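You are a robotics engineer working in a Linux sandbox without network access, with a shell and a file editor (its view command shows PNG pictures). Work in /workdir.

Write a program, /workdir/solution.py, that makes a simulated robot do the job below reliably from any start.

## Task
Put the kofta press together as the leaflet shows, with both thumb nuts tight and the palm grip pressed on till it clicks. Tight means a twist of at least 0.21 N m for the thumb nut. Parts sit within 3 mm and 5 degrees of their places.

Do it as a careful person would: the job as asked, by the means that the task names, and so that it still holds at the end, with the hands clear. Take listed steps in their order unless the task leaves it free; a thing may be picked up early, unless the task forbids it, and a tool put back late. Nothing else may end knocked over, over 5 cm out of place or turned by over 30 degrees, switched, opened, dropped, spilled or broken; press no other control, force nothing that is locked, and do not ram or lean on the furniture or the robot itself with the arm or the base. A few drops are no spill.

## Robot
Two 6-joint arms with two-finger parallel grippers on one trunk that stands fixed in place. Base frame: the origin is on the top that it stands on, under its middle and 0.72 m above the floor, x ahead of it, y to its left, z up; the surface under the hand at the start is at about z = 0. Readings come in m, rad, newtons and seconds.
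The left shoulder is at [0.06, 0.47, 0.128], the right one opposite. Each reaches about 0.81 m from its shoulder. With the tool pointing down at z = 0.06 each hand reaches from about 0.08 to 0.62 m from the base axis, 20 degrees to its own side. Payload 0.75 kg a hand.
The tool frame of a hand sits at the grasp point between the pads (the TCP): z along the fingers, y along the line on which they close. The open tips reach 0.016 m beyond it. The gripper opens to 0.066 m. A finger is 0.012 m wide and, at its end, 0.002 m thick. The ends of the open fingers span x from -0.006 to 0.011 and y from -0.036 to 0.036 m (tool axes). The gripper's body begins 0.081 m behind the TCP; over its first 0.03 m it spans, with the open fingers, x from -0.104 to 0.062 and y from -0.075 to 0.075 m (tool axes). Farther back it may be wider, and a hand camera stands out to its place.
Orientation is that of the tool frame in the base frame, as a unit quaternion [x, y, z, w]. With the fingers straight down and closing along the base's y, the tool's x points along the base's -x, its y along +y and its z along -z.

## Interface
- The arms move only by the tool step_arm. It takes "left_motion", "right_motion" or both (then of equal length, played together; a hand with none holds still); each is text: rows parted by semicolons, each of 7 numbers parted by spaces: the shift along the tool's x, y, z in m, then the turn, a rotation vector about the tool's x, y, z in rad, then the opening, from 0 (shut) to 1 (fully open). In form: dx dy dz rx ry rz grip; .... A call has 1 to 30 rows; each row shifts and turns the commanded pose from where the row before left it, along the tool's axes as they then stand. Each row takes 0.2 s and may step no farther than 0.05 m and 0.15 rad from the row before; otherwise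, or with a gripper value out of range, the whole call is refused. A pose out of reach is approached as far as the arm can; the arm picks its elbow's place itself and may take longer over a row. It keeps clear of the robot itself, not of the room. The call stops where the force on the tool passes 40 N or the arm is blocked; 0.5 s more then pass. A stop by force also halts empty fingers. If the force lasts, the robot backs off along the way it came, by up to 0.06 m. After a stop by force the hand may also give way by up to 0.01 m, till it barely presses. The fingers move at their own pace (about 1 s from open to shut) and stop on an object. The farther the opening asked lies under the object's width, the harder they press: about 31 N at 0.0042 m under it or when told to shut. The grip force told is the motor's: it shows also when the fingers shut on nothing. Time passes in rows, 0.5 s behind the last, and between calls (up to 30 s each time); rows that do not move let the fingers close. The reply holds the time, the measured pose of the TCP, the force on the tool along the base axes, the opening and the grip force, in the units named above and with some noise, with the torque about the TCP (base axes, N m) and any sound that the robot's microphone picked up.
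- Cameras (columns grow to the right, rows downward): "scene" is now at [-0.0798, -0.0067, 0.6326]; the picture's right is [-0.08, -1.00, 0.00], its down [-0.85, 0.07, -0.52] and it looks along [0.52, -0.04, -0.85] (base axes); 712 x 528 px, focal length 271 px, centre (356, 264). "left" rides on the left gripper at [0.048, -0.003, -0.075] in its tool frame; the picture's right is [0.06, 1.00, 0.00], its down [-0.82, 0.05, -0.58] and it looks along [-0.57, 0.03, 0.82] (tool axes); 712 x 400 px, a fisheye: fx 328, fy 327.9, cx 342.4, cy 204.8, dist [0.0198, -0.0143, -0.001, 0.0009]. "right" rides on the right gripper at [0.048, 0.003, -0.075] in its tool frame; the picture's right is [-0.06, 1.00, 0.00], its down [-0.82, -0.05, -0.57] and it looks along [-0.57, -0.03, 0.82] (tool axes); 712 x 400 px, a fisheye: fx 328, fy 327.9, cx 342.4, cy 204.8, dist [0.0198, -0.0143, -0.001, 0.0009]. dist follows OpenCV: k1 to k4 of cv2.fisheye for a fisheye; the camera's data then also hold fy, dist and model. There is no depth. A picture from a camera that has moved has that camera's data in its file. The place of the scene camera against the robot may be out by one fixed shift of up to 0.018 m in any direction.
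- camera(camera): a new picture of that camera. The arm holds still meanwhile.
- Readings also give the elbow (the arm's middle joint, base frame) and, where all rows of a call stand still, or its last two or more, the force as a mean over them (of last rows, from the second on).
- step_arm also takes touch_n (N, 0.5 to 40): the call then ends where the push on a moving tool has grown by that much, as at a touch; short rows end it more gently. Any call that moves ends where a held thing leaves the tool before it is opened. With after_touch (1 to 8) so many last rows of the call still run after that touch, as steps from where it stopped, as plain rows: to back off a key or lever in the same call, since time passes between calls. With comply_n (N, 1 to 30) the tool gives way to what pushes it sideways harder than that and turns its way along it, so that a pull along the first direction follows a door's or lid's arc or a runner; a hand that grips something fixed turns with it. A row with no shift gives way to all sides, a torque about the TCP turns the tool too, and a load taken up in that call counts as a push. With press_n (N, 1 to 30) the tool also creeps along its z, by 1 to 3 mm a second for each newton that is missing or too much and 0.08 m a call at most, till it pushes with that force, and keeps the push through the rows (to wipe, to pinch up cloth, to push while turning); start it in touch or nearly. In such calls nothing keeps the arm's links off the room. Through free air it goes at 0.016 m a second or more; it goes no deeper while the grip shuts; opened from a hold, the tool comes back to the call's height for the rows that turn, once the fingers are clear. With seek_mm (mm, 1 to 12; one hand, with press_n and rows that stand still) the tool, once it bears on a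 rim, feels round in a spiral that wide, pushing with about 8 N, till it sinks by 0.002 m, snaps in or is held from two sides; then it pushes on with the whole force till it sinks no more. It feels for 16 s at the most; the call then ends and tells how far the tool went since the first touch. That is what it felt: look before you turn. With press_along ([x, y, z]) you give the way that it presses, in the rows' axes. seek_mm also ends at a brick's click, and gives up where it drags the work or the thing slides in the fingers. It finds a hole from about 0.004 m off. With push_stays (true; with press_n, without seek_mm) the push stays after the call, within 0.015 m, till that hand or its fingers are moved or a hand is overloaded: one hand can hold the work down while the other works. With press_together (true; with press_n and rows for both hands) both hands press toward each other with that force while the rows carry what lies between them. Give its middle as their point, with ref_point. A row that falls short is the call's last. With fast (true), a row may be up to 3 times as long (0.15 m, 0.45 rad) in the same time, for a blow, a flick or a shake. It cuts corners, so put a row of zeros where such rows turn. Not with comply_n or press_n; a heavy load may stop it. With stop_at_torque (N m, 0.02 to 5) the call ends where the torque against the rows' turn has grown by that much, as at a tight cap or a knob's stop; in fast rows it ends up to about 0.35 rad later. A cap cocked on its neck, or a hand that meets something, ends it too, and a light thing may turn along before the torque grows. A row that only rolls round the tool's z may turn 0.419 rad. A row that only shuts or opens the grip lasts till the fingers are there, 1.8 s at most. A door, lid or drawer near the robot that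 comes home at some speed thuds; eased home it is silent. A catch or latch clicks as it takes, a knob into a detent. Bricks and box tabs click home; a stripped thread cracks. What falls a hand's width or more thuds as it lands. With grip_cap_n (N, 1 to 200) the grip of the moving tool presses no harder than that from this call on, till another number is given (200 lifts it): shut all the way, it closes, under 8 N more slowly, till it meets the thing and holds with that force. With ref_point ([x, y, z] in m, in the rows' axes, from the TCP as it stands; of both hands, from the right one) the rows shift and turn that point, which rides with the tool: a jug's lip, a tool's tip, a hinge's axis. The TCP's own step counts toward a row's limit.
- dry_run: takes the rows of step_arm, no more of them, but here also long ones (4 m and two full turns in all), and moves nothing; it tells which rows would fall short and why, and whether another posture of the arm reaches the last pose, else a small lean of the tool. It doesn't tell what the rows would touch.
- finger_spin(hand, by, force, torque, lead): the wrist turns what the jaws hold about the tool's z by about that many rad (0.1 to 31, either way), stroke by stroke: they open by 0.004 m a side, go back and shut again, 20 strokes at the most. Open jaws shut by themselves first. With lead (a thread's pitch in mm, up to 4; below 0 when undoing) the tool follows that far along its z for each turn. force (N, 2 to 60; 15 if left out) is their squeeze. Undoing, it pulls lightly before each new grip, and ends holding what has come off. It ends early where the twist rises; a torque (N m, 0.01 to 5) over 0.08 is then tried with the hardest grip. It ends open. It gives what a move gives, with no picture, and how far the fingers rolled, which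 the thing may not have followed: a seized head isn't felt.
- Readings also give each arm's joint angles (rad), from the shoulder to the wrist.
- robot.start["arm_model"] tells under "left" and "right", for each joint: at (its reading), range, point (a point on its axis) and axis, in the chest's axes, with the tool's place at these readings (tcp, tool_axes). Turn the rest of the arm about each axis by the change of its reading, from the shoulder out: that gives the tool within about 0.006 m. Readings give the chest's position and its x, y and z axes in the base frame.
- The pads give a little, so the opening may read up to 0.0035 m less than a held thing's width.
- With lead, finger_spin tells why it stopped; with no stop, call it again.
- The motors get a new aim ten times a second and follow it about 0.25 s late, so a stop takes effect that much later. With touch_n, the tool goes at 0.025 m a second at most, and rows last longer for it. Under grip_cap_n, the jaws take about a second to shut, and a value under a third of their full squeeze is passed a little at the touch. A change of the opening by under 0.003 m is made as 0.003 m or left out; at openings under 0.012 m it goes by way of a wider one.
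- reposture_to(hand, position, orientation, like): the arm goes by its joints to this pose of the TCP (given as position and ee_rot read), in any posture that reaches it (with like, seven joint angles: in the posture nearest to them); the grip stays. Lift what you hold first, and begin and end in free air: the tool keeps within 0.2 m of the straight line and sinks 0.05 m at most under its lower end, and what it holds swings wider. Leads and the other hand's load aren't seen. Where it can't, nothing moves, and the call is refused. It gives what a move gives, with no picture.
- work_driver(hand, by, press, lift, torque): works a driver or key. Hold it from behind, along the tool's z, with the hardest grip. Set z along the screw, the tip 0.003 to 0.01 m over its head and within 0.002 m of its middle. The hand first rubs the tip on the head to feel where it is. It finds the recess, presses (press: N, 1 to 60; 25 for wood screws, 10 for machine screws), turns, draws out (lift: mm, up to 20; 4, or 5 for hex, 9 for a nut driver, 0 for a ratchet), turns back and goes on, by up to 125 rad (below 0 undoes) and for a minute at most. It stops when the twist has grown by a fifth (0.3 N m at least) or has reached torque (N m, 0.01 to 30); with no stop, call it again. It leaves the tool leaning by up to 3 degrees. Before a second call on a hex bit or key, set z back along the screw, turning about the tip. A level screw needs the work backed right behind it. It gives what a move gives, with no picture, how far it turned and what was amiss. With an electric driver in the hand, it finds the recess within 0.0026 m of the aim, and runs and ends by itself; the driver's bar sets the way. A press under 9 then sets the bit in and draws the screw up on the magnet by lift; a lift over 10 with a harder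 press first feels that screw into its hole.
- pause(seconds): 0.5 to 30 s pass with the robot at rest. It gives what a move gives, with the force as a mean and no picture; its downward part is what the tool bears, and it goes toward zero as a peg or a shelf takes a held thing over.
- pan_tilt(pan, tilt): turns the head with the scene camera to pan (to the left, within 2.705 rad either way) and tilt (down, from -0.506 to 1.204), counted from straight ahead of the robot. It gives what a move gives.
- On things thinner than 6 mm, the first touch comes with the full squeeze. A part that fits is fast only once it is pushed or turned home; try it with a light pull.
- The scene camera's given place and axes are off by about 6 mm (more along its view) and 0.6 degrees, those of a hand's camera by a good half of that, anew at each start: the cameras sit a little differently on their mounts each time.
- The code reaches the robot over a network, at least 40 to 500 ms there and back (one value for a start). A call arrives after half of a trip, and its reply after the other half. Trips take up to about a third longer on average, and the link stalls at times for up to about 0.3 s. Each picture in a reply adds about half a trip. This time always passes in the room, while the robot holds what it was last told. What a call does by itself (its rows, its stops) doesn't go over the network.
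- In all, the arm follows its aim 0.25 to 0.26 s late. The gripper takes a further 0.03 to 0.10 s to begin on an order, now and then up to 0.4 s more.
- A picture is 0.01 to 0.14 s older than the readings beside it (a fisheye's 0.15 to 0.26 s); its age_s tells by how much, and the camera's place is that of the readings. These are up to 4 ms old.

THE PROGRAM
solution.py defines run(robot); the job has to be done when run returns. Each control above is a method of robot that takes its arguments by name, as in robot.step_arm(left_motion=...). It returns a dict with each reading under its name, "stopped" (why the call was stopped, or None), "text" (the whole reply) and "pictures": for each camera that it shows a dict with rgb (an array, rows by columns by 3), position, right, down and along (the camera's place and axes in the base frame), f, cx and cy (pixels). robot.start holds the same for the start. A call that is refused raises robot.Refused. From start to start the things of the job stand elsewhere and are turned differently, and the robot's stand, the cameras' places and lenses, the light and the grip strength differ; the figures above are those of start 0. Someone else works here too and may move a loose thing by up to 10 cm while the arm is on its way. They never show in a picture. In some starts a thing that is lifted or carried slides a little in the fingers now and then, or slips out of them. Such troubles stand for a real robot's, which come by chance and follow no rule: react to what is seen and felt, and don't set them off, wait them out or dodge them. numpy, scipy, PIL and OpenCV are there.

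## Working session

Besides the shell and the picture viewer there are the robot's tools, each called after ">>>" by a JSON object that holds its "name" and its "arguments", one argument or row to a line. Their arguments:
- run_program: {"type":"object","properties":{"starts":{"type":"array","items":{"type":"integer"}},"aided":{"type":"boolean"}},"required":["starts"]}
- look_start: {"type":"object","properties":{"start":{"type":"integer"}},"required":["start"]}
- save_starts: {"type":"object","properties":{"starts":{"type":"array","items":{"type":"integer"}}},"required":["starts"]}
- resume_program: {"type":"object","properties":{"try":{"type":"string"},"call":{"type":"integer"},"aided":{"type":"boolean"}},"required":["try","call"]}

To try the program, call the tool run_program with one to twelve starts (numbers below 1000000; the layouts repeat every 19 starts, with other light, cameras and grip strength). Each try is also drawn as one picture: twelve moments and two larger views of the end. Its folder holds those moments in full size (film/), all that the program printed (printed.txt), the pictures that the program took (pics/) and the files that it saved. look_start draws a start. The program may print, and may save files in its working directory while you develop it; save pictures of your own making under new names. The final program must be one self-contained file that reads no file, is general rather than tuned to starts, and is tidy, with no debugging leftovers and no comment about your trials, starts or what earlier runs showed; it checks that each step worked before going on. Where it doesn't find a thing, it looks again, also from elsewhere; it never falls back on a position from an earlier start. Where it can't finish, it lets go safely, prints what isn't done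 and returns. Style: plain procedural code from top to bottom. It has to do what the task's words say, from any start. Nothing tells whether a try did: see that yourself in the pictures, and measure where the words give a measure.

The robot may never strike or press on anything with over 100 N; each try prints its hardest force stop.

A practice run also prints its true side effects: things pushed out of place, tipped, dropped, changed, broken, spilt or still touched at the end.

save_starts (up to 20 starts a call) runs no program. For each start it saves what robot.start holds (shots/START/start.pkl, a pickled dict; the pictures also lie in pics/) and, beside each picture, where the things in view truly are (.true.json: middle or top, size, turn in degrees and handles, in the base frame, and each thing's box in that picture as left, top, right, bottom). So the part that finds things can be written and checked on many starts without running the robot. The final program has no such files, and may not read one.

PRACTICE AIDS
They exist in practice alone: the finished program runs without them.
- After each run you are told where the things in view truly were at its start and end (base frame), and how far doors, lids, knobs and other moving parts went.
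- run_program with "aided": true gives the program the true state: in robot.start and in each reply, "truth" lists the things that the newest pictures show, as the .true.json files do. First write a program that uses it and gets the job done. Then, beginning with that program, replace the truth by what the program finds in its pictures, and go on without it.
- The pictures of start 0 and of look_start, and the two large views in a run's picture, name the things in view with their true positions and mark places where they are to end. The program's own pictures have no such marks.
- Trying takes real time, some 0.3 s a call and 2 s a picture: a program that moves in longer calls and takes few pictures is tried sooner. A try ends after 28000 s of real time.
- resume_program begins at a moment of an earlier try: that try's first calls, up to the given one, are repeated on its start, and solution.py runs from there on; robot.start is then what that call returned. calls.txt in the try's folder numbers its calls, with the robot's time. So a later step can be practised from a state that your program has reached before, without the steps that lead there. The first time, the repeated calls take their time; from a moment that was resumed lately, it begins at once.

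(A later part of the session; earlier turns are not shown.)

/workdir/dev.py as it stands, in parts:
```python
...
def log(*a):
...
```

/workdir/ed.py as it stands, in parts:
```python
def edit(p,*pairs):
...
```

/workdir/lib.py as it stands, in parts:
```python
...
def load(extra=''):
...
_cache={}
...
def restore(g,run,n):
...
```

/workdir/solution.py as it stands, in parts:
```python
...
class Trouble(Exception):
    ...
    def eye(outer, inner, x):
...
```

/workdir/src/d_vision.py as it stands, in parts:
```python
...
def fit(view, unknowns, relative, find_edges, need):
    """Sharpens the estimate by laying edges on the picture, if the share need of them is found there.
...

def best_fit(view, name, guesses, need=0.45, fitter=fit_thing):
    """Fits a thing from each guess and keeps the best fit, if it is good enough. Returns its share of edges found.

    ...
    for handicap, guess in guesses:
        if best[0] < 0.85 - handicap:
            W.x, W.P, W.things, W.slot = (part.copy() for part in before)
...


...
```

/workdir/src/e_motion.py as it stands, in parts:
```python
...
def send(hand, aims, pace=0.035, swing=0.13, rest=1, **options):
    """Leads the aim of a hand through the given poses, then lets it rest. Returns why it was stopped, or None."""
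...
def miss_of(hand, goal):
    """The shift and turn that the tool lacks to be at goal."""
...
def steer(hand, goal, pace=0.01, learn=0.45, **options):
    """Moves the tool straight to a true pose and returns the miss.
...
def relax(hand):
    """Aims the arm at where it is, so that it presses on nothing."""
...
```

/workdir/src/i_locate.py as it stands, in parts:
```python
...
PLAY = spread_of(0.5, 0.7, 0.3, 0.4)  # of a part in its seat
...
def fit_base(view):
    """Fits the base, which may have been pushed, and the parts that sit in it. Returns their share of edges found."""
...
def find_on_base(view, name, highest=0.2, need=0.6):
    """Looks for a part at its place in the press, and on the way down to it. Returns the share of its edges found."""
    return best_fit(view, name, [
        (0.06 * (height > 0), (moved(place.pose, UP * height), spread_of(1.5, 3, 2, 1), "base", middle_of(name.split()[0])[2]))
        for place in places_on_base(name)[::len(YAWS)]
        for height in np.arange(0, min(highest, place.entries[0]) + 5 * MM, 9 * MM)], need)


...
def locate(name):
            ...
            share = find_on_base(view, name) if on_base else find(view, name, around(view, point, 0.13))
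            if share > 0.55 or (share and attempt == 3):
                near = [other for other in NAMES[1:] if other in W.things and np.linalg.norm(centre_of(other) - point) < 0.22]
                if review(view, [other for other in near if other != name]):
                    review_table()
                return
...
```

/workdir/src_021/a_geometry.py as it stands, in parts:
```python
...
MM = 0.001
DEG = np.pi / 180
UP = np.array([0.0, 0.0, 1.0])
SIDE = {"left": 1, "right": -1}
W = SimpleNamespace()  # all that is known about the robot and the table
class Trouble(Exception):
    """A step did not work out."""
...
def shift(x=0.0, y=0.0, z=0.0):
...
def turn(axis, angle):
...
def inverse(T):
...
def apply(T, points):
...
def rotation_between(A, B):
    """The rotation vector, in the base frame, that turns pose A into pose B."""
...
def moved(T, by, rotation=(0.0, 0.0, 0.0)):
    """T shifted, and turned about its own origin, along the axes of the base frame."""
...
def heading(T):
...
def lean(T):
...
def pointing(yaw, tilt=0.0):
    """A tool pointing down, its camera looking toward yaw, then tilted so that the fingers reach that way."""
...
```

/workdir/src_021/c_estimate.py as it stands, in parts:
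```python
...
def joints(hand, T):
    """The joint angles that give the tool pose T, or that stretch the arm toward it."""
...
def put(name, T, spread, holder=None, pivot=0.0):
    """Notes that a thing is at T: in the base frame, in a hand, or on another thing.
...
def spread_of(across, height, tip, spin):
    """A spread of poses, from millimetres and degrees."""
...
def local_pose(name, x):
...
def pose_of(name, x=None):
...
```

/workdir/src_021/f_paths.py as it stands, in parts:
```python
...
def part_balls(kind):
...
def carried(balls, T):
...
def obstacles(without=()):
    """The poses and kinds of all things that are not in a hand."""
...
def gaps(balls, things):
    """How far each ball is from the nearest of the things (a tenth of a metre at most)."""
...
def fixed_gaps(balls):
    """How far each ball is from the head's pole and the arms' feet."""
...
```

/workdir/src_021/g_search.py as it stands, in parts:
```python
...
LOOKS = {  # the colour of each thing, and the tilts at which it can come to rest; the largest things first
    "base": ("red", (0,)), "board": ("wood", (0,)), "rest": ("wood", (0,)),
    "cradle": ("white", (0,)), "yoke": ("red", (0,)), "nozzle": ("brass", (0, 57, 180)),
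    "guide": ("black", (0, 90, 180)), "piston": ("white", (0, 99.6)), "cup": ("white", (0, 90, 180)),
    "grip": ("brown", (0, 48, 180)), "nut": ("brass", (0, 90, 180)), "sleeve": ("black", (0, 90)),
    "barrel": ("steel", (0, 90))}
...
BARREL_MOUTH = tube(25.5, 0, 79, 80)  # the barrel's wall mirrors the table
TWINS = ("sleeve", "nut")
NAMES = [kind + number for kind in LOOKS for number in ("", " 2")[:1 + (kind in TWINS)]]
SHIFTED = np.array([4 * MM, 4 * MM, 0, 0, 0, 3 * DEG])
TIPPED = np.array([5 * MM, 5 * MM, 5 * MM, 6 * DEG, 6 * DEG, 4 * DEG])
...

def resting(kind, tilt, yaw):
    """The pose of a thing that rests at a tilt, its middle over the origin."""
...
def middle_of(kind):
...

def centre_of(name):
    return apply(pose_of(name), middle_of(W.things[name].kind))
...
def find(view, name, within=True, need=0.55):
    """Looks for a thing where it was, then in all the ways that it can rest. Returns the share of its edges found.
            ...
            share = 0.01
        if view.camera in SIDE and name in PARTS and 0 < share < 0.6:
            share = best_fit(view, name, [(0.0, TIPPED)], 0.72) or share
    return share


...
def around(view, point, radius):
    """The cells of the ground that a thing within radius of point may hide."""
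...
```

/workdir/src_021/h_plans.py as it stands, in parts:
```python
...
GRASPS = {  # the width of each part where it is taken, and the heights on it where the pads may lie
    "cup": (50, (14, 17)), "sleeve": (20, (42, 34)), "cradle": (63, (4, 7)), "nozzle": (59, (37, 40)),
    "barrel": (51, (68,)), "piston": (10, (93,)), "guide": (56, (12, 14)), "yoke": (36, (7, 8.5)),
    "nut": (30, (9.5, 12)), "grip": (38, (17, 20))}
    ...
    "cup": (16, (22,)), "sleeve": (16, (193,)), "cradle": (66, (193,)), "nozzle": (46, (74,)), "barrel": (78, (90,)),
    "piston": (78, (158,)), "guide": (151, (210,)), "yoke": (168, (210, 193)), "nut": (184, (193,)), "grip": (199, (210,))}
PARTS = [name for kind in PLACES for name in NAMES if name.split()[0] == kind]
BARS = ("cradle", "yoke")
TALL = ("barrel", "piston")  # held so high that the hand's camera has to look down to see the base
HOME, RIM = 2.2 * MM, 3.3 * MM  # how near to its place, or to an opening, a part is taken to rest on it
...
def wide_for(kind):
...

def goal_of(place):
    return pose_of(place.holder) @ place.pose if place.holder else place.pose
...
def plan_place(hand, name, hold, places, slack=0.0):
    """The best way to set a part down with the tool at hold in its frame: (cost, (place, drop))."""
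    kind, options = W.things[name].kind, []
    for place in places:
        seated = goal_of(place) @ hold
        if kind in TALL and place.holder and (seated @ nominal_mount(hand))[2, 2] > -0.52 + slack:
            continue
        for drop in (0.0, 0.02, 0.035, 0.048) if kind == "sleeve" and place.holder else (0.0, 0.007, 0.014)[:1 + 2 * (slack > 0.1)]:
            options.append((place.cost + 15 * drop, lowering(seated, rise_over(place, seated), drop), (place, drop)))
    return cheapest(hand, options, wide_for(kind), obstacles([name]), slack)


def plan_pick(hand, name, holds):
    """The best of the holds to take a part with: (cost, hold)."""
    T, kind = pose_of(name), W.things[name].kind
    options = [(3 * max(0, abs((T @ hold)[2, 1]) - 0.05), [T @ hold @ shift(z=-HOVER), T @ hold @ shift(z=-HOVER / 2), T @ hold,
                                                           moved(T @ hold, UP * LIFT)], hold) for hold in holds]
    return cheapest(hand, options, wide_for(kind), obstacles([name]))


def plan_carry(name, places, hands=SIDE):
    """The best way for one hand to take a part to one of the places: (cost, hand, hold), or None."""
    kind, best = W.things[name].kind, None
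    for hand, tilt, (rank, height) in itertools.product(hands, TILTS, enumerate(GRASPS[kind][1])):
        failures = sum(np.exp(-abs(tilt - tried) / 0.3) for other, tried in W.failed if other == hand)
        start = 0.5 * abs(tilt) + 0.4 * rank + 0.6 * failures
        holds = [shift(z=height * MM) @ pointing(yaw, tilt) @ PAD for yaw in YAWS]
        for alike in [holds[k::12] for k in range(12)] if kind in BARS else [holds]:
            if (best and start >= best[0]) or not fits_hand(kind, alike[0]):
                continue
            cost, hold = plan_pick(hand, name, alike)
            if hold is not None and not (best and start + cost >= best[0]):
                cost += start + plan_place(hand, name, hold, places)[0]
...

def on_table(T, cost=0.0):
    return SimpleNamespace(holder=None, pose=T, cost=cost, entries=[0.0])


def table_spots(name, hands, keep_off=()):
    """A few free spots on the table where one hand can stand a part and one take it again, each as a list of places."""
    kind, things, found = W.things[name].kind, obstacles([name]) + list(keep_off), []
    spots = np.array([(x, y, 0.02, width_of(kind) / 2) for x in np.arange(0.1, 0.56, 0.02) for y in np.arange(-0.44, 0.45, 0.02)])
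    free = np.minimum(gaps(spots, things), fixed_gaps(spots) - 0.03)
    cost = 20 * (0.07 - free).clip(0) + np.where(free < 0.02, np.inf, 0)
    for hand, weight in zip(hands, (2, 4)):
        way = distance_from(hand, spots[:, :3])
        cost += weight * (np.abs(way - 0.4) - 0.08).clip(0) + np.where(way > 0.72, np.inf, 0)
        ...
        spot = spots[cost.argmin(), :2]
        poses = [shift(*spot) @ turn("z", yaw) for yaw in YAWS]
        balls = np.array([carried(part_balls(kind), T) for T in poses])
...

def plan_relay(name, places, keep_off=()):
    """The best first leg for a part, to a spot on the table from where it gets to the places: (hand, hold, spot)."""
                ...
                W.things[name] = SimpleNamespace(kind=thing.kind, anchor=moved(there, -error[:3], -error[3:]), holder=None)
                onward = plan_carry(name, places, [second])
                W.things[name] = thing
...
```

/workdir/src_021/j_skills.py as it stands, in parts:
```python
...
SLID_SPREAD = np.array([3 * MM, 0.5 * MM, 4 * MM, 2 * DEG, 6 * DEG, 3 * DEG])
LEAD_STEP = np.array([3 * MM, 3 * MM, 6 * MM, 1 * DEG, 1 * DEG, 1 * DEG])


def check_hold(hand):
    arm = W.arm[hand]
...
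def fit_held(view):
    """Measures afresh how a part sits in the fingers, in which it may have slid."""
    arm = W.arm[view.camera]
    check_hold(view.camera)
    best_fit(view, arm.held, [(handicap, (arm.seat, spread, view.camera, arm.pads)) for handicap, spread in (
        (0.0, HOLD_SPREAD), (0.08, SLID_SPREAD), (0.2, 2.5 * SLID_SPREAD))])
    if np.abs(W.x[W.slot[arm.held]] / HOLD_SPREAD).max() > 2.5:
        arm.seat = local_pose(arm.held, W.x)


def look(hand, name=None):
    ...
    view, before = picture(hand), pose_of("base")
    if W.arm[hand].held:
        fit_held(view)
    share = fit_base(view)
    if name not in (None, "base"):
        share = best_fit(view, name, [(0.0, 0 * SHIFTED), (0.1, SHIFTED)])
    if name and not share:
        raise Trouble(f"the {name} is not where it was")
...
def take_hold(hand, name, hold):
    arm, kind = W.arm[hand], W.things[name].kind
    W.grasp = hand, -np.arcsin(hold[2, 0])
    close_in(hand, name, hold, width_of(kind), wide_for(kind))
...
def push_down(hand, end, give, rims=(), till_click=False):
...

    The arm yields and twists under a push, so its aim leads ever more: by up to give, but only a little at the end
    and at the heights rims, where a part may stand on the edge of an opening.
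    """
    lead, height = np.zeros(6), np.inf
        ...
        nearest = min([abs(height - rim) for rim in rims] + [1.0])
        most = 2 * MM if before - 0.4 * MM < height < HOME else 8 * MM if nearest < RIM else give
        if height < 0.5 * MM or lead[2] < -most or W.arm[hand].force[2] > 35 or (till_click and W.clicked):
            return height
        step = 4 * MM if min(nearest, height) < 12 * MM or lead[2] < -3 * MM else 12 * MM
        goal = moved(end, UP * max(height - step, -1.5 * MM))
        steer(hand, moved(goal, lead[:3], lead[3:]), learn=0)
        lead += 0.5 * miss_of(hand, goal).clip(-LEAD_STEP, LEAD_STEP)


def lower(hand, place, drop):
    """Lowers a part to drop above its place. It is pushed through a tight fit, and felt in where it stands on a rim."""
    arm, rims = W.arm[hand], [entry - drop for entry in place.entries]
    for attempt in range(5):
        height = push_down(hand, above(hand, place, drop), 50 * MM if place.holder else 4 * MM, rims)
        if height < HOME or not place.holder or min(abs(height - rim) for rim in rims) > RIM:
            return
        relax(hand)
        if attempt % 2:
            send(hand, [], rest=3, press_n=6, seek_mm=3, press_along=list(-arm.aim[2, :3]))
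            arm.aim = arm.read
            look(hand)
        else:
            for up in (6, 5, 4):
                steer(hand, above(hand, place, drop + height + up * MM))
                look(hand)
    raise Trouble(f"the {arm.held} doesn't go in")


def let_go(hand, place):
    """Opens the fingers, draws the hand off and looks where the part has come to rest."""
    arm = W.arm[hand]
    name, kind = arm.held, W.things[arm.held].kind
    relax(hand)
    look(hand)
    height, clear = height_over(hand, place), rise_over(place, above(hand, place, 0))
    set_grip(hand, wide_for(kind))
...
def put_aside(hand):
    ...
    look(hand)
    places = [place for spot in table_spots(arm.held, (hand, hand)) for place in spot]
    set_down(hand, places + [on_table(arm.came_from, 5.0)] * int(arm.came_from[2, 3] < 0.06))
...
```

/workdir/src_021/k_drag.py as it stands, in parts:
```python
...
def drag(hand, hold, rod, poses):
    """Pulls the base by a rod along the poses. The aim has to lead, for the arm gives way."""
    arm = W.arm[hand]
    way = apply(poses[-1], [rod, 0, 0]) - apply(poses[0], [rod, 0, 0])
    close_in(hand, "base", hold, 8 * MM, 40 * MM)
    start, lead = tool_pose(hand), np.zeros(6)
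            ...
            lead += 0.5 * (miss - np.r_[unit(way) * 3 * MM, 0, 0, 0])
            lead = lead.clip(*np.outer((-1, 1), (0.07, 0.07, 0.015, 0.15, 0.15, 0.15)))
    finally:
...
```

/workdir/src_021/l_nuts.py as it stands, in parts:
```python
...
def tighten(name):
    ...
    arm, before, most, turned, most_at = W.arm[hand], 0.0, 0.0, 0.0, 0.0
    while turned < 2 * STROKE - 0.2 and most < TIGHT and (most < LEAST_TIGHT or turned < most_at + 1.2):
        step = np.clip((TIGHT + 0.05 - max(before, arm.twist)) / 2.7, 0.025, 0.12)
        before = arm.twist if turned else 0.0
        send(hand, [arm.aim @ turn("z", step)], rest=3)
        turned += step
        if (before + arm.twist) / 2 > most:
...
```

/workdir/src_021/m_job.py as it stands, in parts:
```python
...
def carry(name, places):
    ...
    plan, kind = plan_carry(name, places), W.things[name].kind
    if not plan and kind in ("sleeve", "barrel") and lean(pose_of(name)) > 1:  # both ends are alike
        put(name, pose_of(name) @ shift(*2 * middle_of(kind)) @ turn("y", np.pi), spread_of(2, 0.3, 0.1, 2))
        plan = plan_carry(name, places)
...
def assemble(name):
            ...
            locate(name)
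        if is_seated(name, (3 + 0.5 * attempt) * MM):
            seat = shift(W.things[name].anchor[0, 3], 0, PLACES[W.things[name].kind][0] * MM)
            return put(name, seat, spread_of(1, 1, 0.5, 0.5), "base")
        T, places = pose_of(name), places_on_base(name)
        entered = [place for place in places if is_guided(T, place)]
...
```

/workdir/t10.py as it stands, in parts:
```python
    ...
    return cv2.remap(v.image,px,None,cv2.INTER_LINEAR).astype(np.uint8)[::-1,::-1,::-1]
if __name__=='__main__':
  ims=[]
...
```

```bash
cd /workdir; cat > /tmp/e4.py <<'EOF'
from ed import edit
edit('src/g_search.py',
 ('"grip": ("brown", (0, 48, 180))','"grip": ("brown", (0, 48, 82, 180))'),
 ('''def centre_of(name):''','''def turned_over(kind, T):
    """The pose of a round part at T with its ends swapped."""
    return T @ shift(*2 * middle_of(kind)) @ turn("y", np.pi)


def centre_of(name):'''),
 ('''        if view.camera in SIDE and name in PARTS and 0 < share < 0.6:
            share = best_fit(view, name, [(0.0, TIPPED)], 0.72) or share
    return share
''','''        if view.camera in SIDE and name in PARTS and 0 < share < 0.7:
            share = best_fit(view, name, [(0.0, TIPPED)], max(0.72, share + 0.1)) or share
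    return share


def check_way_up(view, name):
    """Fits a part that looks much alike from both ends either way up, and keeps the better fit."""
    kind, T = W.things[name].kind, pose_of(name)
    if kind in UPSIDE_DOWN_HANDICAP:
        best_fit(view, name, [(0.0, 0 * SHIFTED), (UPSIDE_DOWN_HANDICAP[kind] * T[2, 2],
                                                   (turned_over(kind, T), spread_of(3, 0.3, 0.1, 3)))], enough=1.0)
'''),
 ('''TWINS = ("sleeve", "nut")
''','''UPSIDE_DOWN_HANDICAP = {"cup": 0.08, "guide": 0.03, "grip": 0.03, "nut": -0.13}  # offsets how many edges each end shows
TWINS = ("sleeve", "nut")
'''))
edit('src/d_vision.py',
 ('def best_fit(view, name, guesses, need=0.45, fitter=fit_thing):','def best_fit(view, name, guesses, need=0.45, enough=0.85, fitter=fit_thing):'),
 ('if best[0] < 0.85 - handicap:','if best[0] < enough - handicap:'))
edit('src/h_plans.py',
 ('"piston": (10, (93,))','"piston": (10, (93, 60))'),
 ('''"piston": (78, (158,)), "guide": (151, (210,)), "yoke": (168, (210, 193)), "nut": (184, (193,)), "grip": (199, (210,))}''',
  '''"piston": (78, (158,)), "guide": (151, (210, 198)), "yoke": (168, (210, 198, 193)), "nut": (184, (193,)),
    "grip": (199, (210,))}'''),
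 ('''BARS = ("cradle", "yoke")
''','''BARS = {"cradle": 3, "yoke": 1}  # by how many steps of YAWS the fingers may be askew before they meet the arms
'''),
 ('''def plan_pick(hand, name, holds):''','''def plan_pick(hand, name, holds, slack=0.0):'''),
 ('''    return cheapest(hand, options, wide_for(kind), obstacles([name]))


def plan_carry(name, places, hands=SIDE):
    """The best way for one hand to take a part to one of the places: (cost, hand, hold), or None."""
    kind, best = W.things[name].kind, None
    for hand, tilt, (rank, height) in itertools.product(hands, TILTS, enumerate(GRASPS[kind][1])):
        failures = sum(np.exp(-abs(tilt - tried) / 0.3) for other, tried in W.failed if other == hand)
        start = 0.5 * abs(tilt) + 0.4 * rank + 0.6 * failures
        holds = [shift(z=height * MM) @ pointing(yaw, tilt) @ PAD for yaw in YAWS]
        for alike in [holds[k::12] for k in range(12)] if kind in BARS else [holds]:
            if (best and start >= best[0]) or not fits_hand(kind, alike[0]):
                continue
            cost, hold = plan_pick(hand, name, alike)
''','''    return cheapest(hand, options, wide_for(kind), obstacles([name]), slack)


def is_upside_down(name):
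    return lean(pose_of(name)) > 135 * DEG


def plan_carry(name, places, hands=SIDE, slack=0.0):
    """The best way for one hand to take a part to one of the places: (cost, hand, hold), or None."""
    kind, best = W.things[name].kind, None
    upper_end, heights = (turned_over(kind, np.eye(4)), (11, 13)) if is_upside_down(name) else (np.eye(4), GRASPS[kind][1])
    for hand, tilt, (rank, height) in itertools.product(hands, TILTS, enumerate(heights)):
        failures = sum(np.exp(-abs(tilt - tried) / 0.3) for other, tried in W.failed if other == hand)
        start = 0.5 * abs(tilt) + 0.4 * rank + 0.6 * failures
        holds = [upper_end @ shift(z=height * MM) @ pointing(yaw, tilt) @ PAD for yaw in YAWS]
        for alike in [holds[k % 12::12] for k in range(-BARS[kind], BARS[kind] + 1)] if kind in BARS else [holds]:
            if (best and start >= best[0]) or not fits_hand(kind, alike[0]):
                continue
            cost, hold = plan_pick(hand, name, alike, slack)
'''),
 ('''    """A few free spots on the table where one hand can stand a part and one take it again, each as a list of places."""
''','''    """A few free spots on the table where one hand can stand a part and one take it again, each as a list of places.

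    A part that is upside down is laid on its side, for no hand can turn it over in one go.
    """
'''),
 ('''    cost = 20 * (0.07 - free).clip(0) + np.where(free < 0.02, np.inf, 0)
''','''    cost = 20 * (0.07 - free).clip(0) + np.where(free < 0.02, np.inf, 0)
    cost += 2 * (np.linalg.norm(spots[:, :2] - pose_of(name)[:2, 3], axis=1) < 0.05)
'''),
 ('poses = [shift(*spot) @ turn("z", yaw) for yaw in YAWS]','poses = [shift(*spot) @ resting(kind, 90 * is_upside_down(name), yaw) for yaw in YAWS]'),
 ('onward = plan_carry(name, places, [second])','onward = plan_carry(name, places, [second], -0.03)'))
edit('src/i_locate.py',
 ('''    """Looks for a part at its place in the press, and on the way down to it. Returns the share of its edges found."""
    return best_fit(view, name, [
        (0.06 * (height > 0), (moved(place.pose, UP * height), spread_of(1.5, 3, 2, 1), "base", middle_of(name.split()[0])[2]))
        for place in places_on_base(name)[::len(YAWS)]
        for height in np.arange(0, min(highest, place.entries[0]) + 5 * MM, 9 * MM)], need)
''','''    """Looks for a part at its place in the press, on the way down to it, and cocked on a rim.

    Returns the share of its edges found.
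    """
    middle, guesses = middle_of(name.split()[0])[2], []
    for place in places_on_base(name)[::len(YAWS)]:
        for height in np.arange(0, min(highest, place.entries[0]) + 5 * MM, 9 * MM):
            guesses.append((0.06 * (height > 0), (moved(place.pose, UP * height), spread_of(1.5, 3, 2, 1), "base", middle)))
        for height, yaw in itertools.product(place.entries, YAWS[::4]):
            cocked = moved(place.pose, UP * height, apply(turn("z", yaw), [15 * DEG, 0, 0]))
            guesses.append((0.12, (cocked, spread_of(3, 3, 6, 8), "base", middle)))
    return best_fit(view, name, sorted(guesses, key=lambda guess: guess[0]), need)
'''),
 ('''            if share > 0.55 or (share and attempt == 3):
''','''            if share > 0.55 or (share and attempt == 3):
                if not on_base:
                    check_way_up(view, name)
'''))
edit('src/j_skills.py',
 ('''1 * DEG, 1 * DEG, 1 * DEG])
''','''1 * DEG, 1 * DEG, 1 * DEG])
TIGHT_FITS = {"piston": 45 * MM, "guide": 30 * MM, "yoke": 20 * MM}  # how far the aim may lead to push a part home
NUDGES = np.array([(0, 0, 0), (0, 0, 0), (1, 0, 0), (-1, 0, 0), (0, 1, 0), (0, -1, 0)]) * 1.3 * MM
'''),
 ('''    """Measures afresh how a part sits in the fingers, in which it may have slid."""
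    arm = W.arm[view.camera]
    check_hold(view.camera)
    best_fit(view, arm.held, [(handicap, (arm.seat, spread, view.camera, arm.pads)) for handicap, spread in (
        (0.0, HOLD_SPREAD), (0.08, SLID_SPREAD), (0.2, 2.5 * SLID_SPREAD))])
    if np.abs(W.x[W.slot[arm.held]] / HOLD_SPREAD).max() > 2.5:
        arm.seat = local_pose(arm.held, W.x)
''','''    """Measures afresh how a part sits in the fingers, in which it may have slid. Returns its share of edges found."""
    arm = W.arm[view.camera]
    check_hold(view.camera)
    guesses = [(0.0, 0, HOLD_SPREAD), (0.08, 0, SLID_SPREAD), (0.2, 0, 2.5 * SLID_SPREAD)]
    if W.things[arm.held].kind in BARS:
        guesses += [(0.15, spin, SLID_SPREAD) for spin in (-10, 10, -20, 20)]
    share = best_fit(view, arm.held, [(handicap, (arm.seat @ turn("z", spin * DEG), spread, view.camera, arm.pads))
                                      for handicap, spin, spread in guesses])
    found = local_pose(arm.held, W.x)
    if np.abs(np.r_[(found - arm.seat)[:3, 3], rotation_between(arm.seat, found)] / HOLD_SPREAD).max() > 2.5:
        arm.seat = found
    return share
'''),
 ('''    if W.arm[hand].held:
        fit_held(view)
    share = fit_base(view)
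    if name not in (None, "base"):
        share = best_fit(view, name, [(0.0, 0 * SHIFTED), (0.1, SHIFTED)])
''','''    if W.arm[hand].held and not fit_held(view) and name:
        raise Trouble(f"the {W.arm[hand].held} can't be made out in the fingers")
    share = fit_base(view)
    if name not in (None, "base"):
        share = best_fit(view, name, [(0.0, 0 * SHIFTED), (0.1, SHIFTED), (0.15, TIPPED)])
'''),
 ('W.grasp = hand, -np.arcsin(hold[2, 0])','W.grasp = hand, np.arcsin(hold[2, 0]) * (1 if is_upside_down(name) else -1)'),
 ('''        most = 2 * MM if before - 0.4 * MM < height < HOME else 8 * MM if nearest < RIM else give
        if height < 0.5 * MM or lead[2] < -most or W.arm[hand].force[2] > 35 or (till_click and W.clicked):
            return height
''','''        most = 2 * MM if height < HOME else 8 * MM if nearest < RIM else give
        most += 12 * MM + give - most if height < before - 0.4 * MM else 0
        if height < 0.5 * MM or lead[2] < -most or W.arm[hand].force[2] > 35 or (till_click and W.clicked):
            return height
'''),
 ('''        lead += 0.5 * miss_of(hand, goal).clip(-LEAD_STEP, LEAD_STEP)
''','''        lead += 0.5 * miss_of(hand, goal).clip(-LEAD_STEP, LEAD_STEP)
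        lead[:2] = lead[:2].clip(-4 * MM - 0.3 * abs(lead[2]), 4 * MM + 0.3 * abs(lead[2]))
'''))
s=open('src/j_skills.py').read()
a=s.index('def lower(hand'); b=s.index('    height, clear = height_over')
s=s[:a]+'''def lower(hand, place, drop):
    """Lowers a part to drop above its place. Where it stands on a rim or cocks, it is drawn back and lined up again."""
    name, rims = W.arm[hand].held, np.array(place.entries) - drop
    give = TIGHT_FITS.get(W.things[name].kind, 16 * MM) if place.holder else 4 * MM
    for attempt, nudge in enumerate(NUDGES):
        felt = push_down(hand, moved(above(hand, place, drop), nudge), give, rims)
        relax(hand)
        look(hand)
        seen, is_cocked = height_over(hand, place) - drop, lean(pose_of(name)) > 5 * DEG
        if not place.holder or ((felt + seen) / 2 < HOME + attempt * 0.4 * MM and not is_cocked):
            return
        if is_cocked or np.abs(rims - seen).min() < RIM + 1 * MM:
            for up in (6, 5, 4):
                steer(hand, above(hand, place, drop + seen + up * MM))
                look(hand, place.holder)
    raise Trouble(f"the {name} doesn't go in")


def let_go(hand, place):
    """Opens the fingers, draws the hand off and looks where the part has come to rest."""
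    arm = W.arm[hand]
    name, kind = arm.held, W.things[arm.held].kind
'''+s[b:]
open('src/j_skills.py','w').write(s)
edit('src/j_skills.py',
 ('''    arm = W.arm[hand]
    if arm.place and is_guided(pose_of(arm.held), arm.place):''','''    arm = W.arm[hand]
    look(hand)
    if arm.place and is_guided(pose_of(arm.held), arm.place):'''),
 ('''        most = 2 * MM if height < HOME else 8 * MM if nearest < RIM else give
        most += 12 * MM + give - most if height < before - 0.4 * MM else 0
''','''        if height < before - 0.4 * MM:
            most = give + 12 * MM
        else:
            most = 2 * MM if height < HOME else 8 * MM if nearest < RIM else give
'''),
 ('''    The arm yields and twists under a push, so its aim leads ever more: by up to give, but only a little at the end
    and at the heights rims, where a part may stand on the edge of an opening.
''','''    The arm yields and twists under a push, so its aim leads ever more. Once the tool stands, it leads by up to give,
    but only a little at the end and at the heights rims, where a part may stand on the edge of an opening.
'''))
edit('src/k_drag.py',('(0.07, 0.07, 0.015, 0.15, 0.15, 0.15)','(0.07, 0.07, 0.004, 0.15, 0.15, 0.15)'))
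edit('src/l_nuts.py',
 ('''    while turned < 2 * STROKE - 0.2 and most < TIGHT and (most < LEAST_TIGHT or turned < most_at + 1.2):
''','''    slipped_off = arm.opening - 1.5 * MM
    while turned < 2 * STROKE - 0.2 and most < TIGHT and (most < LEAST_TIGHT or turned < most_at + 1.2):
'''),
 ('''        send(hand, [arm.aim @ turn("z", step)], rest=3)
''','''        if send(hand, [arm.aim @ turn("z", step)], rest=3) or arm.opening < slipped_off:
            break
'''))
edit('src/m_job.py',
 ('put(name, pose_of(name) @ shift(*2 * middle_of(kind)) @ turn("y", np.pi), spread_of(2, 0.3, 0.1, 2))','put(name, turned_over(kind, pose_of(name)), spread_of(2, 0.3, 0.1, 2))'),
 ('''    for attempt in range(5):
        bring_base()''','''    for attempt in range(6):
        bring_base()'''),
 ('''        if is_seated(name, (3 + 0.5 * attempt) * MM):
            seat = shift(W.things[name].anchor[0, 3], 0, PLACES[W.things[name].kind][0] * MM)
            return put(name, seat, spread_of(1, 1, 0.5, 0.5), "base")
''','''        if is_seated(name, (3 + 0.4 * attempt) * MM):
            kind = W.things[name].kind
            W.fitted += [name] * (kind not in ("nut", "grip"))
            return put(name, shift(W.things[name].anchor[0, 3], 0, PLACES[kind][0] * MM), spread_of(1, 1, 0.5, 0.5), "base")
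'''))
EOF
python /tmp/e4.py && python build.py && grep -n "BARS" src/*.py | cut -c1-140
```

```text
2172 lines
src/g_search.py:101:            gap = min(piece_distance(piece, spot) for piece in SHAPES[name]) - (40 * MM if kind in BARS else 0)
src/g_search.py:103:            floors -= {0.0} if gap < 10 * MM - doubt and (name == "rest") == (kind in BARS) else set()
src/g_search.py:144:            is_round = tilt % 180 == 0 and kind in GRASPS and kind not in BARS
src/h_plans.py:12:BARS = {"cradle": 3, "yoke": 1}  # by how many steps of YAWS the fingers may be askew before they meet the arms
src/h_plans.py:82:            for spin in ((0, np.pi) if kind in BARS else YAWS)]
src/h_plans.py:130:        for alike in [holds[k % 12::12] for k in range(-BARS[kind], BARS[kind] + 1)] if kind in BARS else [holds]:
src/j_skills.py:23:    if W.things[arm.held].kind in BARS:
```

```bash
cd /workdir; cat > t18.py <<'EOF'
"""check_way_up margins on recorded locate views"""
import sys,re,time,glob,numpy as np,collections
from lib import *
g=load(); W=g['W']; globals().update({k:v for k,v in g.items() if k[0]!='_'})
res=collections.defaultdict(list)
for run in sys.argv[1:]:
  L=open(f'runs/{run}/log.txt').read().split('\n'); name=None
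  for l in L:
    m=re.search(r'LOCATE (.*)',l)
    if m and 'BASE' not in l: name=m.group(1).strip(); continue
    m=re.search(r' pic (\d+) (left|right)',l)
    if m and name and name.split()[0] in UPSIDE_DOWN_HANDICAP:
        n=int(m.group(1)); v,s=restore(g,run,n); W.fitted=[]
        if name in W.things and W.things[name].holder is None:
            point=centre_of(name); fit_base(v); sh=find(v,name,around(v,point,0.13))
            if sh>0.55:
                k=W.things[name].kind; T=pose_of(name); keep=W.x,W.P,W.things,W.slot
                a=best_fit(v,name,[(0,0*SHIFTED)],0.1); W.x,W.P,W.things,W.slot=keep
                b=best_fit(v,name,[(0,(turned_over(k,T),spread_of(3,.3,.1,3)))],0.1)
                res[k].append(f"{100*(a-b):.0f}"+('' if T[2,2]>0.9 else f"[{run[4:]}:{n} t{lean(T)/DEG:.0f}]")+(f"({run[4:]}:{n} {a:.2f})" if a-b<0.05-UPSIDE_DOWN_HANDICAP[k] else ''))
        name=None
  lib_cache=__import__('lib')._cache.clear()
for k,v in res.items(): print(k,' '.join(v))
EOF
(OMP_NUM_THREADS=1 timeout 560 python t18.py 021_start{0,1,3,4,5,6} > /tmp/a.txt 2>&1 &  OMP_NUM_THREADS=1 timeout 560 python t18.py 021_start{7,8,9,12,13,14} > /tmp/b.txt 2>&1; wait); cat /tmp/a.txt /tmp/b.txt | cut -c1-600
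```

```text
cup -1 -1 -1 -1 -4(start1:26 0.93) -2 -2 -1 -3 -1 -1 -0 -0 -1 -0 -1 -0 -1 -1 -1
guide 33 35 39 34 39 41 42 40 35 31 34
nut 23 28 31 25 26 28 23 20 33 35 36 21 42 33 23 34 35 32 34 28 31 -5(start6:178 0.73) 32
grip 11 18 8 0(start3:12 0.92) 3 21 24 -6(start4:15 0.81) 6 13 8 21
guide 39 29 38 26 39 31 39 40 32 38 37 41 33
nut 19 48 32 45 25 24 30 38 34 44 37 28 34 27 33 28 31 27 33 26
cup -1 -1 1 -0 0 -1 -1 -1 0 1 1 1 5
grip -0(start7:15 0.90) 17 -1(start8:12 0.86) 7 5 3 10 17 0(start14:13 0.81) 15 15
```

```bash
cd /workdir; cat > t19.py <<'EOF'
"""offline: plan for dropped parts in every rest pose at random spots"""
import sys,re,time,numpy as np
from lib import *
g=load(); W=g['W']; globals().update({k:v for k,v in g.items() if k[0]!='_'})
run,n=sys.argv[1],int(sys.argv[2]); rng=np.random.default_rng(1)
for name in sys.argv[3].split(','):
  kind=name.split()[0]
  for tilt in LOOKS[kind][1][1:]:
    out=[]
    for trial in range(int(sys.argv[4])):
        v,s=restore(g,run,n); W.fitted=[]; W.failed=[]
        for other in PARTS[:PARTS.index(name)]:
            p=places_on_base(other)[0]; put(other,p.pose,PLAY,'base')
        while True:
            T=shift(rng.uniform(.15,.55),rng.uniform(-.4,.4))@resting(kind,tilt,rng.uniform(0,6.28))
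            b=carried(part_balls(kind),T)
            if min(gaps(b,obstacles([name])).min(),fixed_gaps(b).min()-.03)>0.04: break
        put(name,T,spread_of(1,.3,.1,1)); t=time.process_time(); legs=''
        for leg in range(4):
            places=places_on_base(name)
            if plan_carry(name,places): legs+='C'; break
            if kind in ('sleeve','barrel') and lean(pose_of(name))>1:
                put(name,turned_over(kind,pose_of(name)),spread_of(1,.3,.1,1))
                if plan_carry(name,places): legs+='c'; break
            try: hand,hold,spot=plan_relay(name,places)
            except Trouble: legs+='X'; break
            put(name,plan_place(hand,name,hold,spot)[1][0].pose,spread_of(1,.3,.1,1)); legs+='r'
        out.append(legs+(f"({T[0,3]:.2f},{T[1,3]:.2f})" if legs[-1] not in 'Cc' else '')+f":{time.process_time()-t:.0f}s")
    print(name,tilt,' '.join(out),flush=True)
EOF
(OMP_NUM_THREADS=1 timeout 570 python t19.py 021_start0 24 "nut,cup,guide" 6 > /tmp/a.txt 2>&1 &  OMP_NUM_THREADS=1 timeout 570 python t19.py 021_start0 24 "grip,nozzle,piston,barrel,sleeve" 6 > /tmp/b.txt 2>&1; wait); cat /tmp/a.txt /tmp/b.txt | cut -c1-300
```

```text
nut 90 C:0s C:1s C:1s C:1s C:1s C:1s
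nut 180 C:1s C:1s C:1s C:1s C:1s C:1s
cup 90 C:1s C:1s C:1s C:1s C:1s C:0s
cup 180 X(0.18,-0.19):9s X(0.43,-0.30):8s rC:4s rC:13s X(0.49,-0.30):6s X(0.49,-0.09):6s
guide 90 C:0s C:0s C:0s C:1s C:0s X(0.17,-0.24):3s
guide 180 X(0.38,-0.27):7s X(0.44,-0.18):6s rC:2s rC:13s X(0.27,-0.32):5s rC:2s
grip 48 C:0s C:1s C:0s C:0s C:0s C:0s
grip 82 C:0s C:0s C:1s C:0s C:1s C:1s
grip 180 X(0.23,-0.33):7s X(0.26,-0.39):7s X(0.54,-0.28):8s X(0.51,-0.06):10s rC:3s rC:3s
nozzle 57 C:1s C:2s C:2s C:0s C:1s C:1s
nozzle 180 rC:3s rC:13s X(0.49,-0.30):9s X(0.49,-0.09):9s rC:17s rC:11s
piston 99.6 rC:5s rC:7s rC:1s X(0.43,-0.18):2s C:0s C:1s
barrel 90 C:0s c:1s c:0s c:0s C:0s C:0s
sleeve 90 C:1s C:1s C:1s C:1s X(0.41,-0.07):5s C:1s
```

```bash
cd /workdir; cat > t20.py <<'EOF'
import sys,re,time,numpy as np
from lib import *
g=load(); W=g['W']; globals().update({k:v for k,v in g.items() if k[0]!='_'})
np.set_printoptions(precision=2,suppress=True,linewidth=200)
def setup(name,tilt,x,y,yaw=0):
    v,s=restore(g,'021_start0',24); W.fitted=[]; W.failed=[]
    for other in PARTS[:PARTS.index(name)]:
        p=places_on_base(other)[0]; put(other,p.pose,PLAY,'base')
    put(name,shift(x,y)@resting(name.split()[0],tilt,yaw),spread_of(1,.3,.1,1))
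def ang(T): return round(np.degrees(np.arccos(-T[2,2])))
if __name__=='__main__':
  setup('nut',180,.43,-.3); print(pose_of('base')[:3,3])
  c,hand,hold=plan_carry('nut',places_on_base('nut')); pl=plan_place(hand,'nut',hold,places_on_base('nut'))[1][0]
  print(c,hand,ang(pose_of('nut')@hold),ang(goal_of(pl)@hold),joints(hand,pose_of('nut')@hold),joints(hand,goal_of(pl)@hold))
  setup('cup',180,.43,-.3); hand='right'
  for tilt in (40,45,50,56,-30,-40,-45,-50):
    holds=[turned_over('cup',np.eye(4))@shift(z=.011)@pointing(y,tilt*DEG)@PAD for y in YAWS]
    c,hold=plan_pick(hand,'cup',holds); print(tilt,fits_hand('cup',holds[0]),c)
    if hold is not None:
        for spot in table_spots('cup',(hand,hand)):
            print('   ',spot[0].pose[:2,3],len(spot),plan_place(hand,'cup',hold,spot)[0], ang(spot[0].pose@hold))
EOF
python t20.py
```

```text
[ 0.35  0.09 -0.  ]
1.1348941234862053 right 56 124 [ 0.16  0.85  1.24  0.58  1.86 -2.53] [0.74 0.97 1.24 2.21 1.71 0.88]
40 True 0.2021963929020605
    [ 0.13 -0.16] 24 0.0010738532471894252 50
    [ 0.19 -0.18] 24 0.008609697133662646 50
    [ 0.35 -0.34] 24 0.013521114005181308 50
    [ 0.37 -0.44] 24 0.010878355050687748 50
    [ 0.41 -0.38] 24 0.0022392088668836178 50
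45 True 0.215116569969314
    [ 0.13 -0.16] 24 0.023208200645777867 47
    [ 0.19 -0.18] 24 0.029303699920259448 47
    [ 0.35 -0.34] 24 0.026293456480152404 47
    [ 0.37 -0.44] 24 0.02849647892553607 47
    [ 0.41 -0.38] 24 0.02224780867183615 47
50 True 0.22785987796049362
    [ 0.13 -0.16] 24 inf 79
    [ 0.19 -0.18] 24 inf 79
    [ 0.35 -0.34] 24 inf 79
    [ 0.37 -0.44] 24 inf 79
    [ 0.41 -0.38] 24 inf 79
56 True 0.238578646128636
    [ 0.13 -0.16] 24 0.05242431324744719 44
    [ 0.19 -0.18] 24 0.04997891341530477 44
    [ 0.35 -0.34] 24 0.050662563963263005 44
    [ 0.37 -0.44] 24 0.0492366397253214 44
    [ 0.41 -0.38] 24 0.053357901486869815 44
-30 True 0.009896751376102733
    [ 0.13 -0.16] 24 inf 64
    [ 0.19 -0.18] 24 inf 64
    [ 0.35 -0.34] 24 inf 64
    [ 0.37 -0.44] 24 inf 64
    [ 0.41 -0.38] 24 inf 64
-40 True 0.07321898857967904
    [ 0.13 -0.16] 24 inf 71
    [ 0.19 -0.18] 24 inf 71
    [ 0.35 -0.34] 24 inf 71
    [ 0.37 -0.44] 24 inf 71
    [ 0.41 -0.38] 24 inf 71
-45 True 0.08702136949361042
    [ 0.13 -0.16] 24 0.16762966389819378 47
    [ 0.19 -0.18] 24 0.1703129650515573 47
    [ 0.35 -0.34] 24 0.17335850129833236 47
    [ 0.37 -0.44] 24 0.17112824137284444 47
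    [ 0.41 -0.38] 24 0.1674802505506695 47
-50 True inf
```

```bash
cd /workdir; cat > /tmp/e5.py <<'EOF'
from ed import edit
edit('src/h_plans.py',
 ('''    kind, options = W.things[name].kind, []
    for place in places:
''','''    kind, options = W.things[name].kind, []
    if is_on_side(places[0].pose):  # it is rolled so that the fingers close level
        spin = np.arctan2(hold[0, 1], hold[1, 1])
        places = [on_table(place.pose @ turn("z", spin + more), place.cost) for place in places for more in (0, np.pi)]
    for place in places:
'''),
 ('''def is_upside_down(name):
    return lean(pose_of(name)) > 135 * DEG


''',''),
 ('''def goal_of(place):''','''def is_on_side(T):
    return 35 * DEG < lean(T) < 135 * DEG


def is_upside_down(T):
    return lean(T) >= 135 * DEG


def on_table(T, cost=0.0):
    return SimpleNamespace(holder=None, pose=T, cost=cost, entries=[0.0])


def goal_of(place):'''),
 ('''def on_table(T, cost=0.0):
    return SimpleNamespace(holder=None, pose=T, cost=cost, entries=[0.0])


def table_spots(name, hands, keep_off=()):
    """A few free spots on the table where one hand can stand a part and one take it again, each as a list of places.

    A part that is upside down is laid on its side, for no hand can turn it over in one go.
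    """
''','''def table_spots(name, hands, tilt, keep_off=()):
    """A few free spots on the table where one hand can rest a part and one take it again, each as a list of places."""
'''),
 ('resting(kind, 90 * is_upside_down(name), yaw)','resting(kind, tilt, yaw)'),
 ('''    kind, best = W.things[name].kind, None
    upper_end, heights = (turned_over(kind, np.eye(4)), (11, 13)) if is_upside_down(name) else (np.eye(4), GRASPS[kind][1])
    for hand, tilt, (rank, height) in itertools.product(hands, TILTS, enumerate(heights)):
''','''    kind, T, best = W.things[name].kind, pose_of(name), None
    upper_end, heights = (turned_over(kind, np.eye(4)), (11, 13)) if is_upside_down(T) else (np.eye(4), GRASPS[kind][1])
    tilts = np.outer(lean(T) + np.array([0, -0.35, 0.35]), (1, -1)).ravel() if is_on_side(T) and is_on_side(places[0].pose) else TILTS
    for hand, tilt, (rank, height) in itertools.product(hands, tilts, enumerate(heights)):
'''))
s=open('src/h_plans.py').read()
a=s.index('def plan_relay(')
s=s[:a]+'''def rest_tilts(name):
    """The tilts at which a part may be put on the table next, the best first. It takes two goes to turn it over."""
    T = pose_of(name)
    return (90,) if is_upside_down(T) else (0, LOOKS[W.things[name].kind][1][1]) if is_on_side(T) else (0,)


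def plan_relay(name, places, keep_off=()):
    """The best first leg for a part, to a spot on the table from where it gets to the places: (hand, hold, spot)."""
    thing, error, best = W.things[name], W.x[W.slot[name]], (np.inf, None)
    pairs = sorted(itertools.product(SIDE, SIDE), key=lambda hands: distance_from(hands[0], pose_of(name)[:3, 3])
                   + distance_from(hands[1], goal_of(places[0])[:3, 3]))
    for tilt in rest_tilts(name):
        for first, second in pairs:
            for spot in table_spots(name, (first, second), tilt, keep_off):
                leg = plan_carry(name, spot, [first]) if best[0] > 2 else None
                if leg and leg[0] < best[0]:
                    there = plan_place(first, name, leg[2], spot)[1][0].pose
                    W.things[name] = SimpleNamespace(kind=thing.kind, anchor=moved(there, -error[:3], -error[3:]), holder=None)
                    onward = plan_carry(name, places, [second], -0.03)
                    W.things[name] = thing
                    cost = leg[0] + (onward[0] if onward else 5 + 10 * distance_from(second, there[:3, 3]))
                    best = min(best, (cost, (first, leg[2], spot)), key=lambda option: option[0])
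        if best[1]:
            return best[1]
    raise Trouble(f"no hand can take the {name}")


'''
open('src/h_plans.py','w').write(s)
edit('src/j_skills.py',
 ('W.grasp = hand, np.arcsin(hold[2, 0]) * (1 if is_upside_down(name) else -1)','W.grasp = hand, np.arcsin(hold[2, 0]) * (1 if is_upside_down(pose_of(name)) else -1)'),
 ('places = [place for spot in table_spots(arm.held, (hand, hand)) for place in spot]','places = sum(table_spots(arm.held, (hand, hand), rest_tilts(arm.held)[0]), [])'))
edit('src/m_job.py',('and lean(pose_of(name)) > 1:','and is_on_side(pose_of(name)):'))
EOF
python /tmp/e5.py && python build.py
(OMP_NUM_THREADS=1 timeout 570 python t19.py 021_start0 24 "cup,guide,nut" 8 > /tmp/a.txt 2>&1 &  OMP_NUM_THREADS=1 timeout 570 python t19.py 021_start0 24 "grip,nozzle,piston,barrel,sleeve" 8 > /tmp/b.txt 2>&1; wait); cat /tmp/a.txt /tmp/b.txt | cut -c1-300
```

```text
2185 lines
cup 90 C:1s C:1s C:1s C:1s C:1s C:1s C:1s C:1s
cup 180 rC:4s rC:17s rC:3s rC:3s rC:3s rC:4s rC:4s rC:3s
guide 90 C:1s C:1s C:0s C:0s C:1s C:0s C:0s C:0s
guide 180 rC:2s rC:2s rC:3s rC:2s rC:2s rC:2s rC:2s rC:2s
nut 90 C:0s C:0s C:1s rC:3s C:0s C:1s rC:3s rC:9s
nut 180 C:0s C:1s C:1s C:1s C:1s C:1s C:1s C:1s
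grip 48 C:0s C:0s C:0s C:0s C:0s C:0s C:0s C:0s
grip 82 C:1s C:0s C:0s C:0s C:1s C:0s C:1s C:0s
grip 180 rC:2s rC:2s rC:2s rC:2s rC:3s rC:4s rC:4s rC:2s
nozzle 57 C:1s C:1s C:1s C:1s C:1s C:0s C:1s C:1s
nozzle 180 rC:3s rC:4s rC:4s rC:4s rC:4s rC:3s rC:3s rC:3s
piston 99.6 rC:1s rC:5s C:0s C:0s C:0s C:0s C:0s C:0s
barrel 90 C:0s C:0s c:0s rC:2s C:0s C:1s C:0s C:0s
sleeve 90 C:2s C:2s c:2s C:2s rC:15s C:1s rC:11s C:1s
```

```bash
cd /workdir; grep -nE "pic 1(4[4-9]|5[0-2]) " runs/021_start5/log.txt | cut -c1-170; grep -nE "pic 1(0[5-9]|1[0-4]) " runs/021_start9/log.txt | cut -c1-170;  grep -nE "pic 1(0[0-8]) " runs/021_start12/log.txt | cut -c1-170
```

```text
699: 667    pic 144 left nut 2:0.83 e[5 9 1] t23/23 L[ 2.9  0.1 -5.9 -0.1 23.4  0.5]; base:0.75 e[7 7 0] t0/0;
702: 670    pic 145 left base:0.74 e[7 7 0] t0/0; nut 2:0.00 e[ 6 8 -3] t0/23 L[0. 0. 0. 0. 0. 0.]; nut 2:0.00 e[ 6 8 -3] t0/23 L[0. 0. 0. 0. 0. 0.];
706: 673   pic 146 left base:0.73 e[7 7 0] t0/0; nut 2:0.00 e[6 9 5] t0/23 L[0. 0. 0. 0. 0. 0.];
709: 676   pic 147 scene base:0.76 e[7 8 0] t0/0; nut 2:0.57 e[ 217  92 -187] t0/23;
711: 679   pic 148 left nut 2:0.00 e[ 217  92 -187] t0/23; nut 2:0.00 e[ 217  92 -187] t0/23;
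714: 681    pic 149 left nut 2:none; nut 2:0.00 e[ 191  73 -187] t0/23;
716: 684    pic 150 left 
719: 689    pic 151 right 
722: 693    pic 152 left 
526: 495   pic 105 left yoke:0.83 e[2 8 0] t0/0;
532: 501  pic 106 left yoke:0.00 e[0 7 0] t1/1 L[0. 0. 0. 0. 0. 0.];
535: 503   pic 107 left yoke:0.00 e[ 2 9 -1] t1/1 L[0. 0. 0. 0. 0. 0.]; base:0.84 e[4 6 0] t0/0;
538: 506   pic 108 left yoke:0.00 e[1 9 0] t0/0 L[0. 0. 0. 0. 0. 0.]; base:0.76 e[4 6 0] t0/0;
541: 509   pic 109 left yoke:0.00 e[1 9 0] t0/0 L[0. 0. 0. 0. 0. 0.]; base:0.72 e[4 6 0] t0/0;
579: 539    pic 110 left yoke:0.00 e[2 9 0] t3/1 L[0. 0. 0. 0. 0. 0.]; base:0.80 e[4 7 0] t0/0;
584: 542    pic 111 left base:0.76 e[4 7 0] t0/0; yoke:0.00 e[3 7 0] t0/0 L[0. 0. 0. 0. 0. 0.]; yoke:0.00 e[3 7 0] t0/0 L[0. 0. 0. 0. 0. 0.];
594: 548 pic 112 scene base:0.88 e[4 7 0] t0/0;
600: 551   pic 113 right base:0.78 e[4 6 0] t0/0; yoke:0.00 e[3 6 8] t0/0 L[0. 0. 0. 0. 0. 0.];
605: 554   pic 114 scene base:0.90 e[4 7 0] t0/0; yoke:0.65 e[ 172 -34 -168] t0/0;
519: 494  pic 100 left yoke:0.78 e[-4 6 0] t1/1 L[ 0.7 -0.   0.3 -0.4 -0.2 -8.2];
522: 496   pic 101 left yoke:0.80 e[1 4 1] t1/1 L[-0.  -0.   0.   0.1 -0.1 -0. ]; base:0.84 e[-1 2 1] t0/0;
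525: 499   pic 102 left yoke:0.77 e[1 3 1] t0/1 L[-0.   0.   0.1  0.1 -0.1 -0.1]; base:0.95 e[-1 2 1] t0/0;
527: 501   pic 103 left yoke:0.81 e[1 4 2] t0/1 L[-0.   0.   0.1  0.1 -0.1 -0.1]; base:0.94 e[-1 2 1] t0/0;
553: 526    pic 104 left yoke:0.58 e[0 3 2] t11/14 L[ 2.3  0.6 -8.9 -6.2 10.4 -5.5]; base:0.70 e[0 2 1] t0/0;
556: 529    pic 105 left base:0.76 e[0 2 1] t0/0; yoke:0.00 e[ 2  5 -10] t0/14 L[0. 0. 0. 0. 0. 0.]; yoke:0.00 e[ 2  5 -10] t0/14 L[0. 0. 0. 0. 0. 0.];
560: 532   pic 106 left base:0.74 e[0 2 1] t0/0; yoke:0.00 e[2 5 1] t0/14 L[0. 0. 0. 0. 0. 0.];
563: 535   pic 107 scene base:0.77 e[0 2 1] t0/0; yoke:none;
565: 538   pic 108 right base:0.71 e[1 2 1] t0/0; yoke:0.00 e[ 138  75 -178] t0/14; yoke:0.00 e[ 138  75 -178] t0/14;
```

```bash
cd /workdir; cat > t21.py <<'EOF'
import sys,re,time,numpy as np
exec(open('t16.py').read().split("run=sys.argv[1]")[0])
np.set_printoptions(precision=1,suppress=True,linewidth=200)
def show(name): 
    T=local_pose(name,W.x); return f"{T[:3,3]/MM} lean {lean(T)/DEG:.0f} hd {heading(T)/DEG:.0f}"
for run,n,name in (('021_start5',145,'nut 2'),('021_start5',146,'nut 2'),('021_start12',105,'yoke'),('021_start12',106,'yoke'),('021_start9',111,'yoke'),('021_start9',113,'yoke')):
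    v,s=restore(g,run,n); W.fitted=[f for f in fitted() if f!=name]; b=fit_base(v); t=time.process_time()
    r=find_on_base(v,name); print(run,n,name,f"{b:.2f} {r:.2f}",show(name),f"{time.process_time()-t:.1f}s")
for n in range(106,111):
    v,s=restore(g,'021_start9',n); W.fitted=fitted(); r=fit_held(v); T=inverse(pose_of('base'))@pose_of('yoke'); print(n,f"{r:.2f} {heading(T)/DEG:.0f} {lean(T)/DEG:.0f}")
# false positives: part really on the table
for run in ('021_start0','021_start7'):
  for n in range(60,135,6):
    v,s=restore(g,run,n); W.fitted=fitted()
    if v.camera=='scene' or W.arm[v.camera].held or not fit_base(v): continue
    nxt=[p for p in PARTS if p in W.things and W.things[p].holder is None][:1]
    for name in nxt:
        t=time.process_time(); r=find_on_base(v,name); print(run[4:],n,name,f"{r:.2f}",show(name) if r else '',f"{time.process_time()-t:.1f}s")
EOF
OMP_NUM_THREADS=1 python t21.py
```

```text
021_start5 145 nut 2 0.84 0.91 [ 61.8   2.1 188.5] lean 23 hd 0 0.6s
021_start5 146 nut 2 0.76 0.91 [ 61.8   2.4 189.2] lean 24 hd 0 0.3s
021_start12 105 yoke 0.78 0.83 [  0.4   2.4 180.2] lean 15 hd 3 11.9s
021_start12 106 yoke 0.74 0.00 [  0.    0.  178.6] lean 0 hd 0 6.7s
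021_start9 111 yoke 0.77 0.00 [  0.   0. 168.] lean 0 hd 0 7.9s
021_start9 113 yoke 0.77 0.00 [  0.   0. 176.] lean 0 hd 0 7.6s
106 0.73 60 1
107 0.77 -23 1
108 0.75 -23 0
109 0.76 -23 0
110 0.79 -22 0
start0 60 cradle 0.00  3.7s
start0 72 nozzle 0.00  0.0s
start0 78 barrel 0.00  3.5s
start0 96 guide 0.00  6.6s
start0 114 nut 0.00  2.5s
start0 132 grip 0.00  0.9s
start7 96 piston 0.00  0.0s
```

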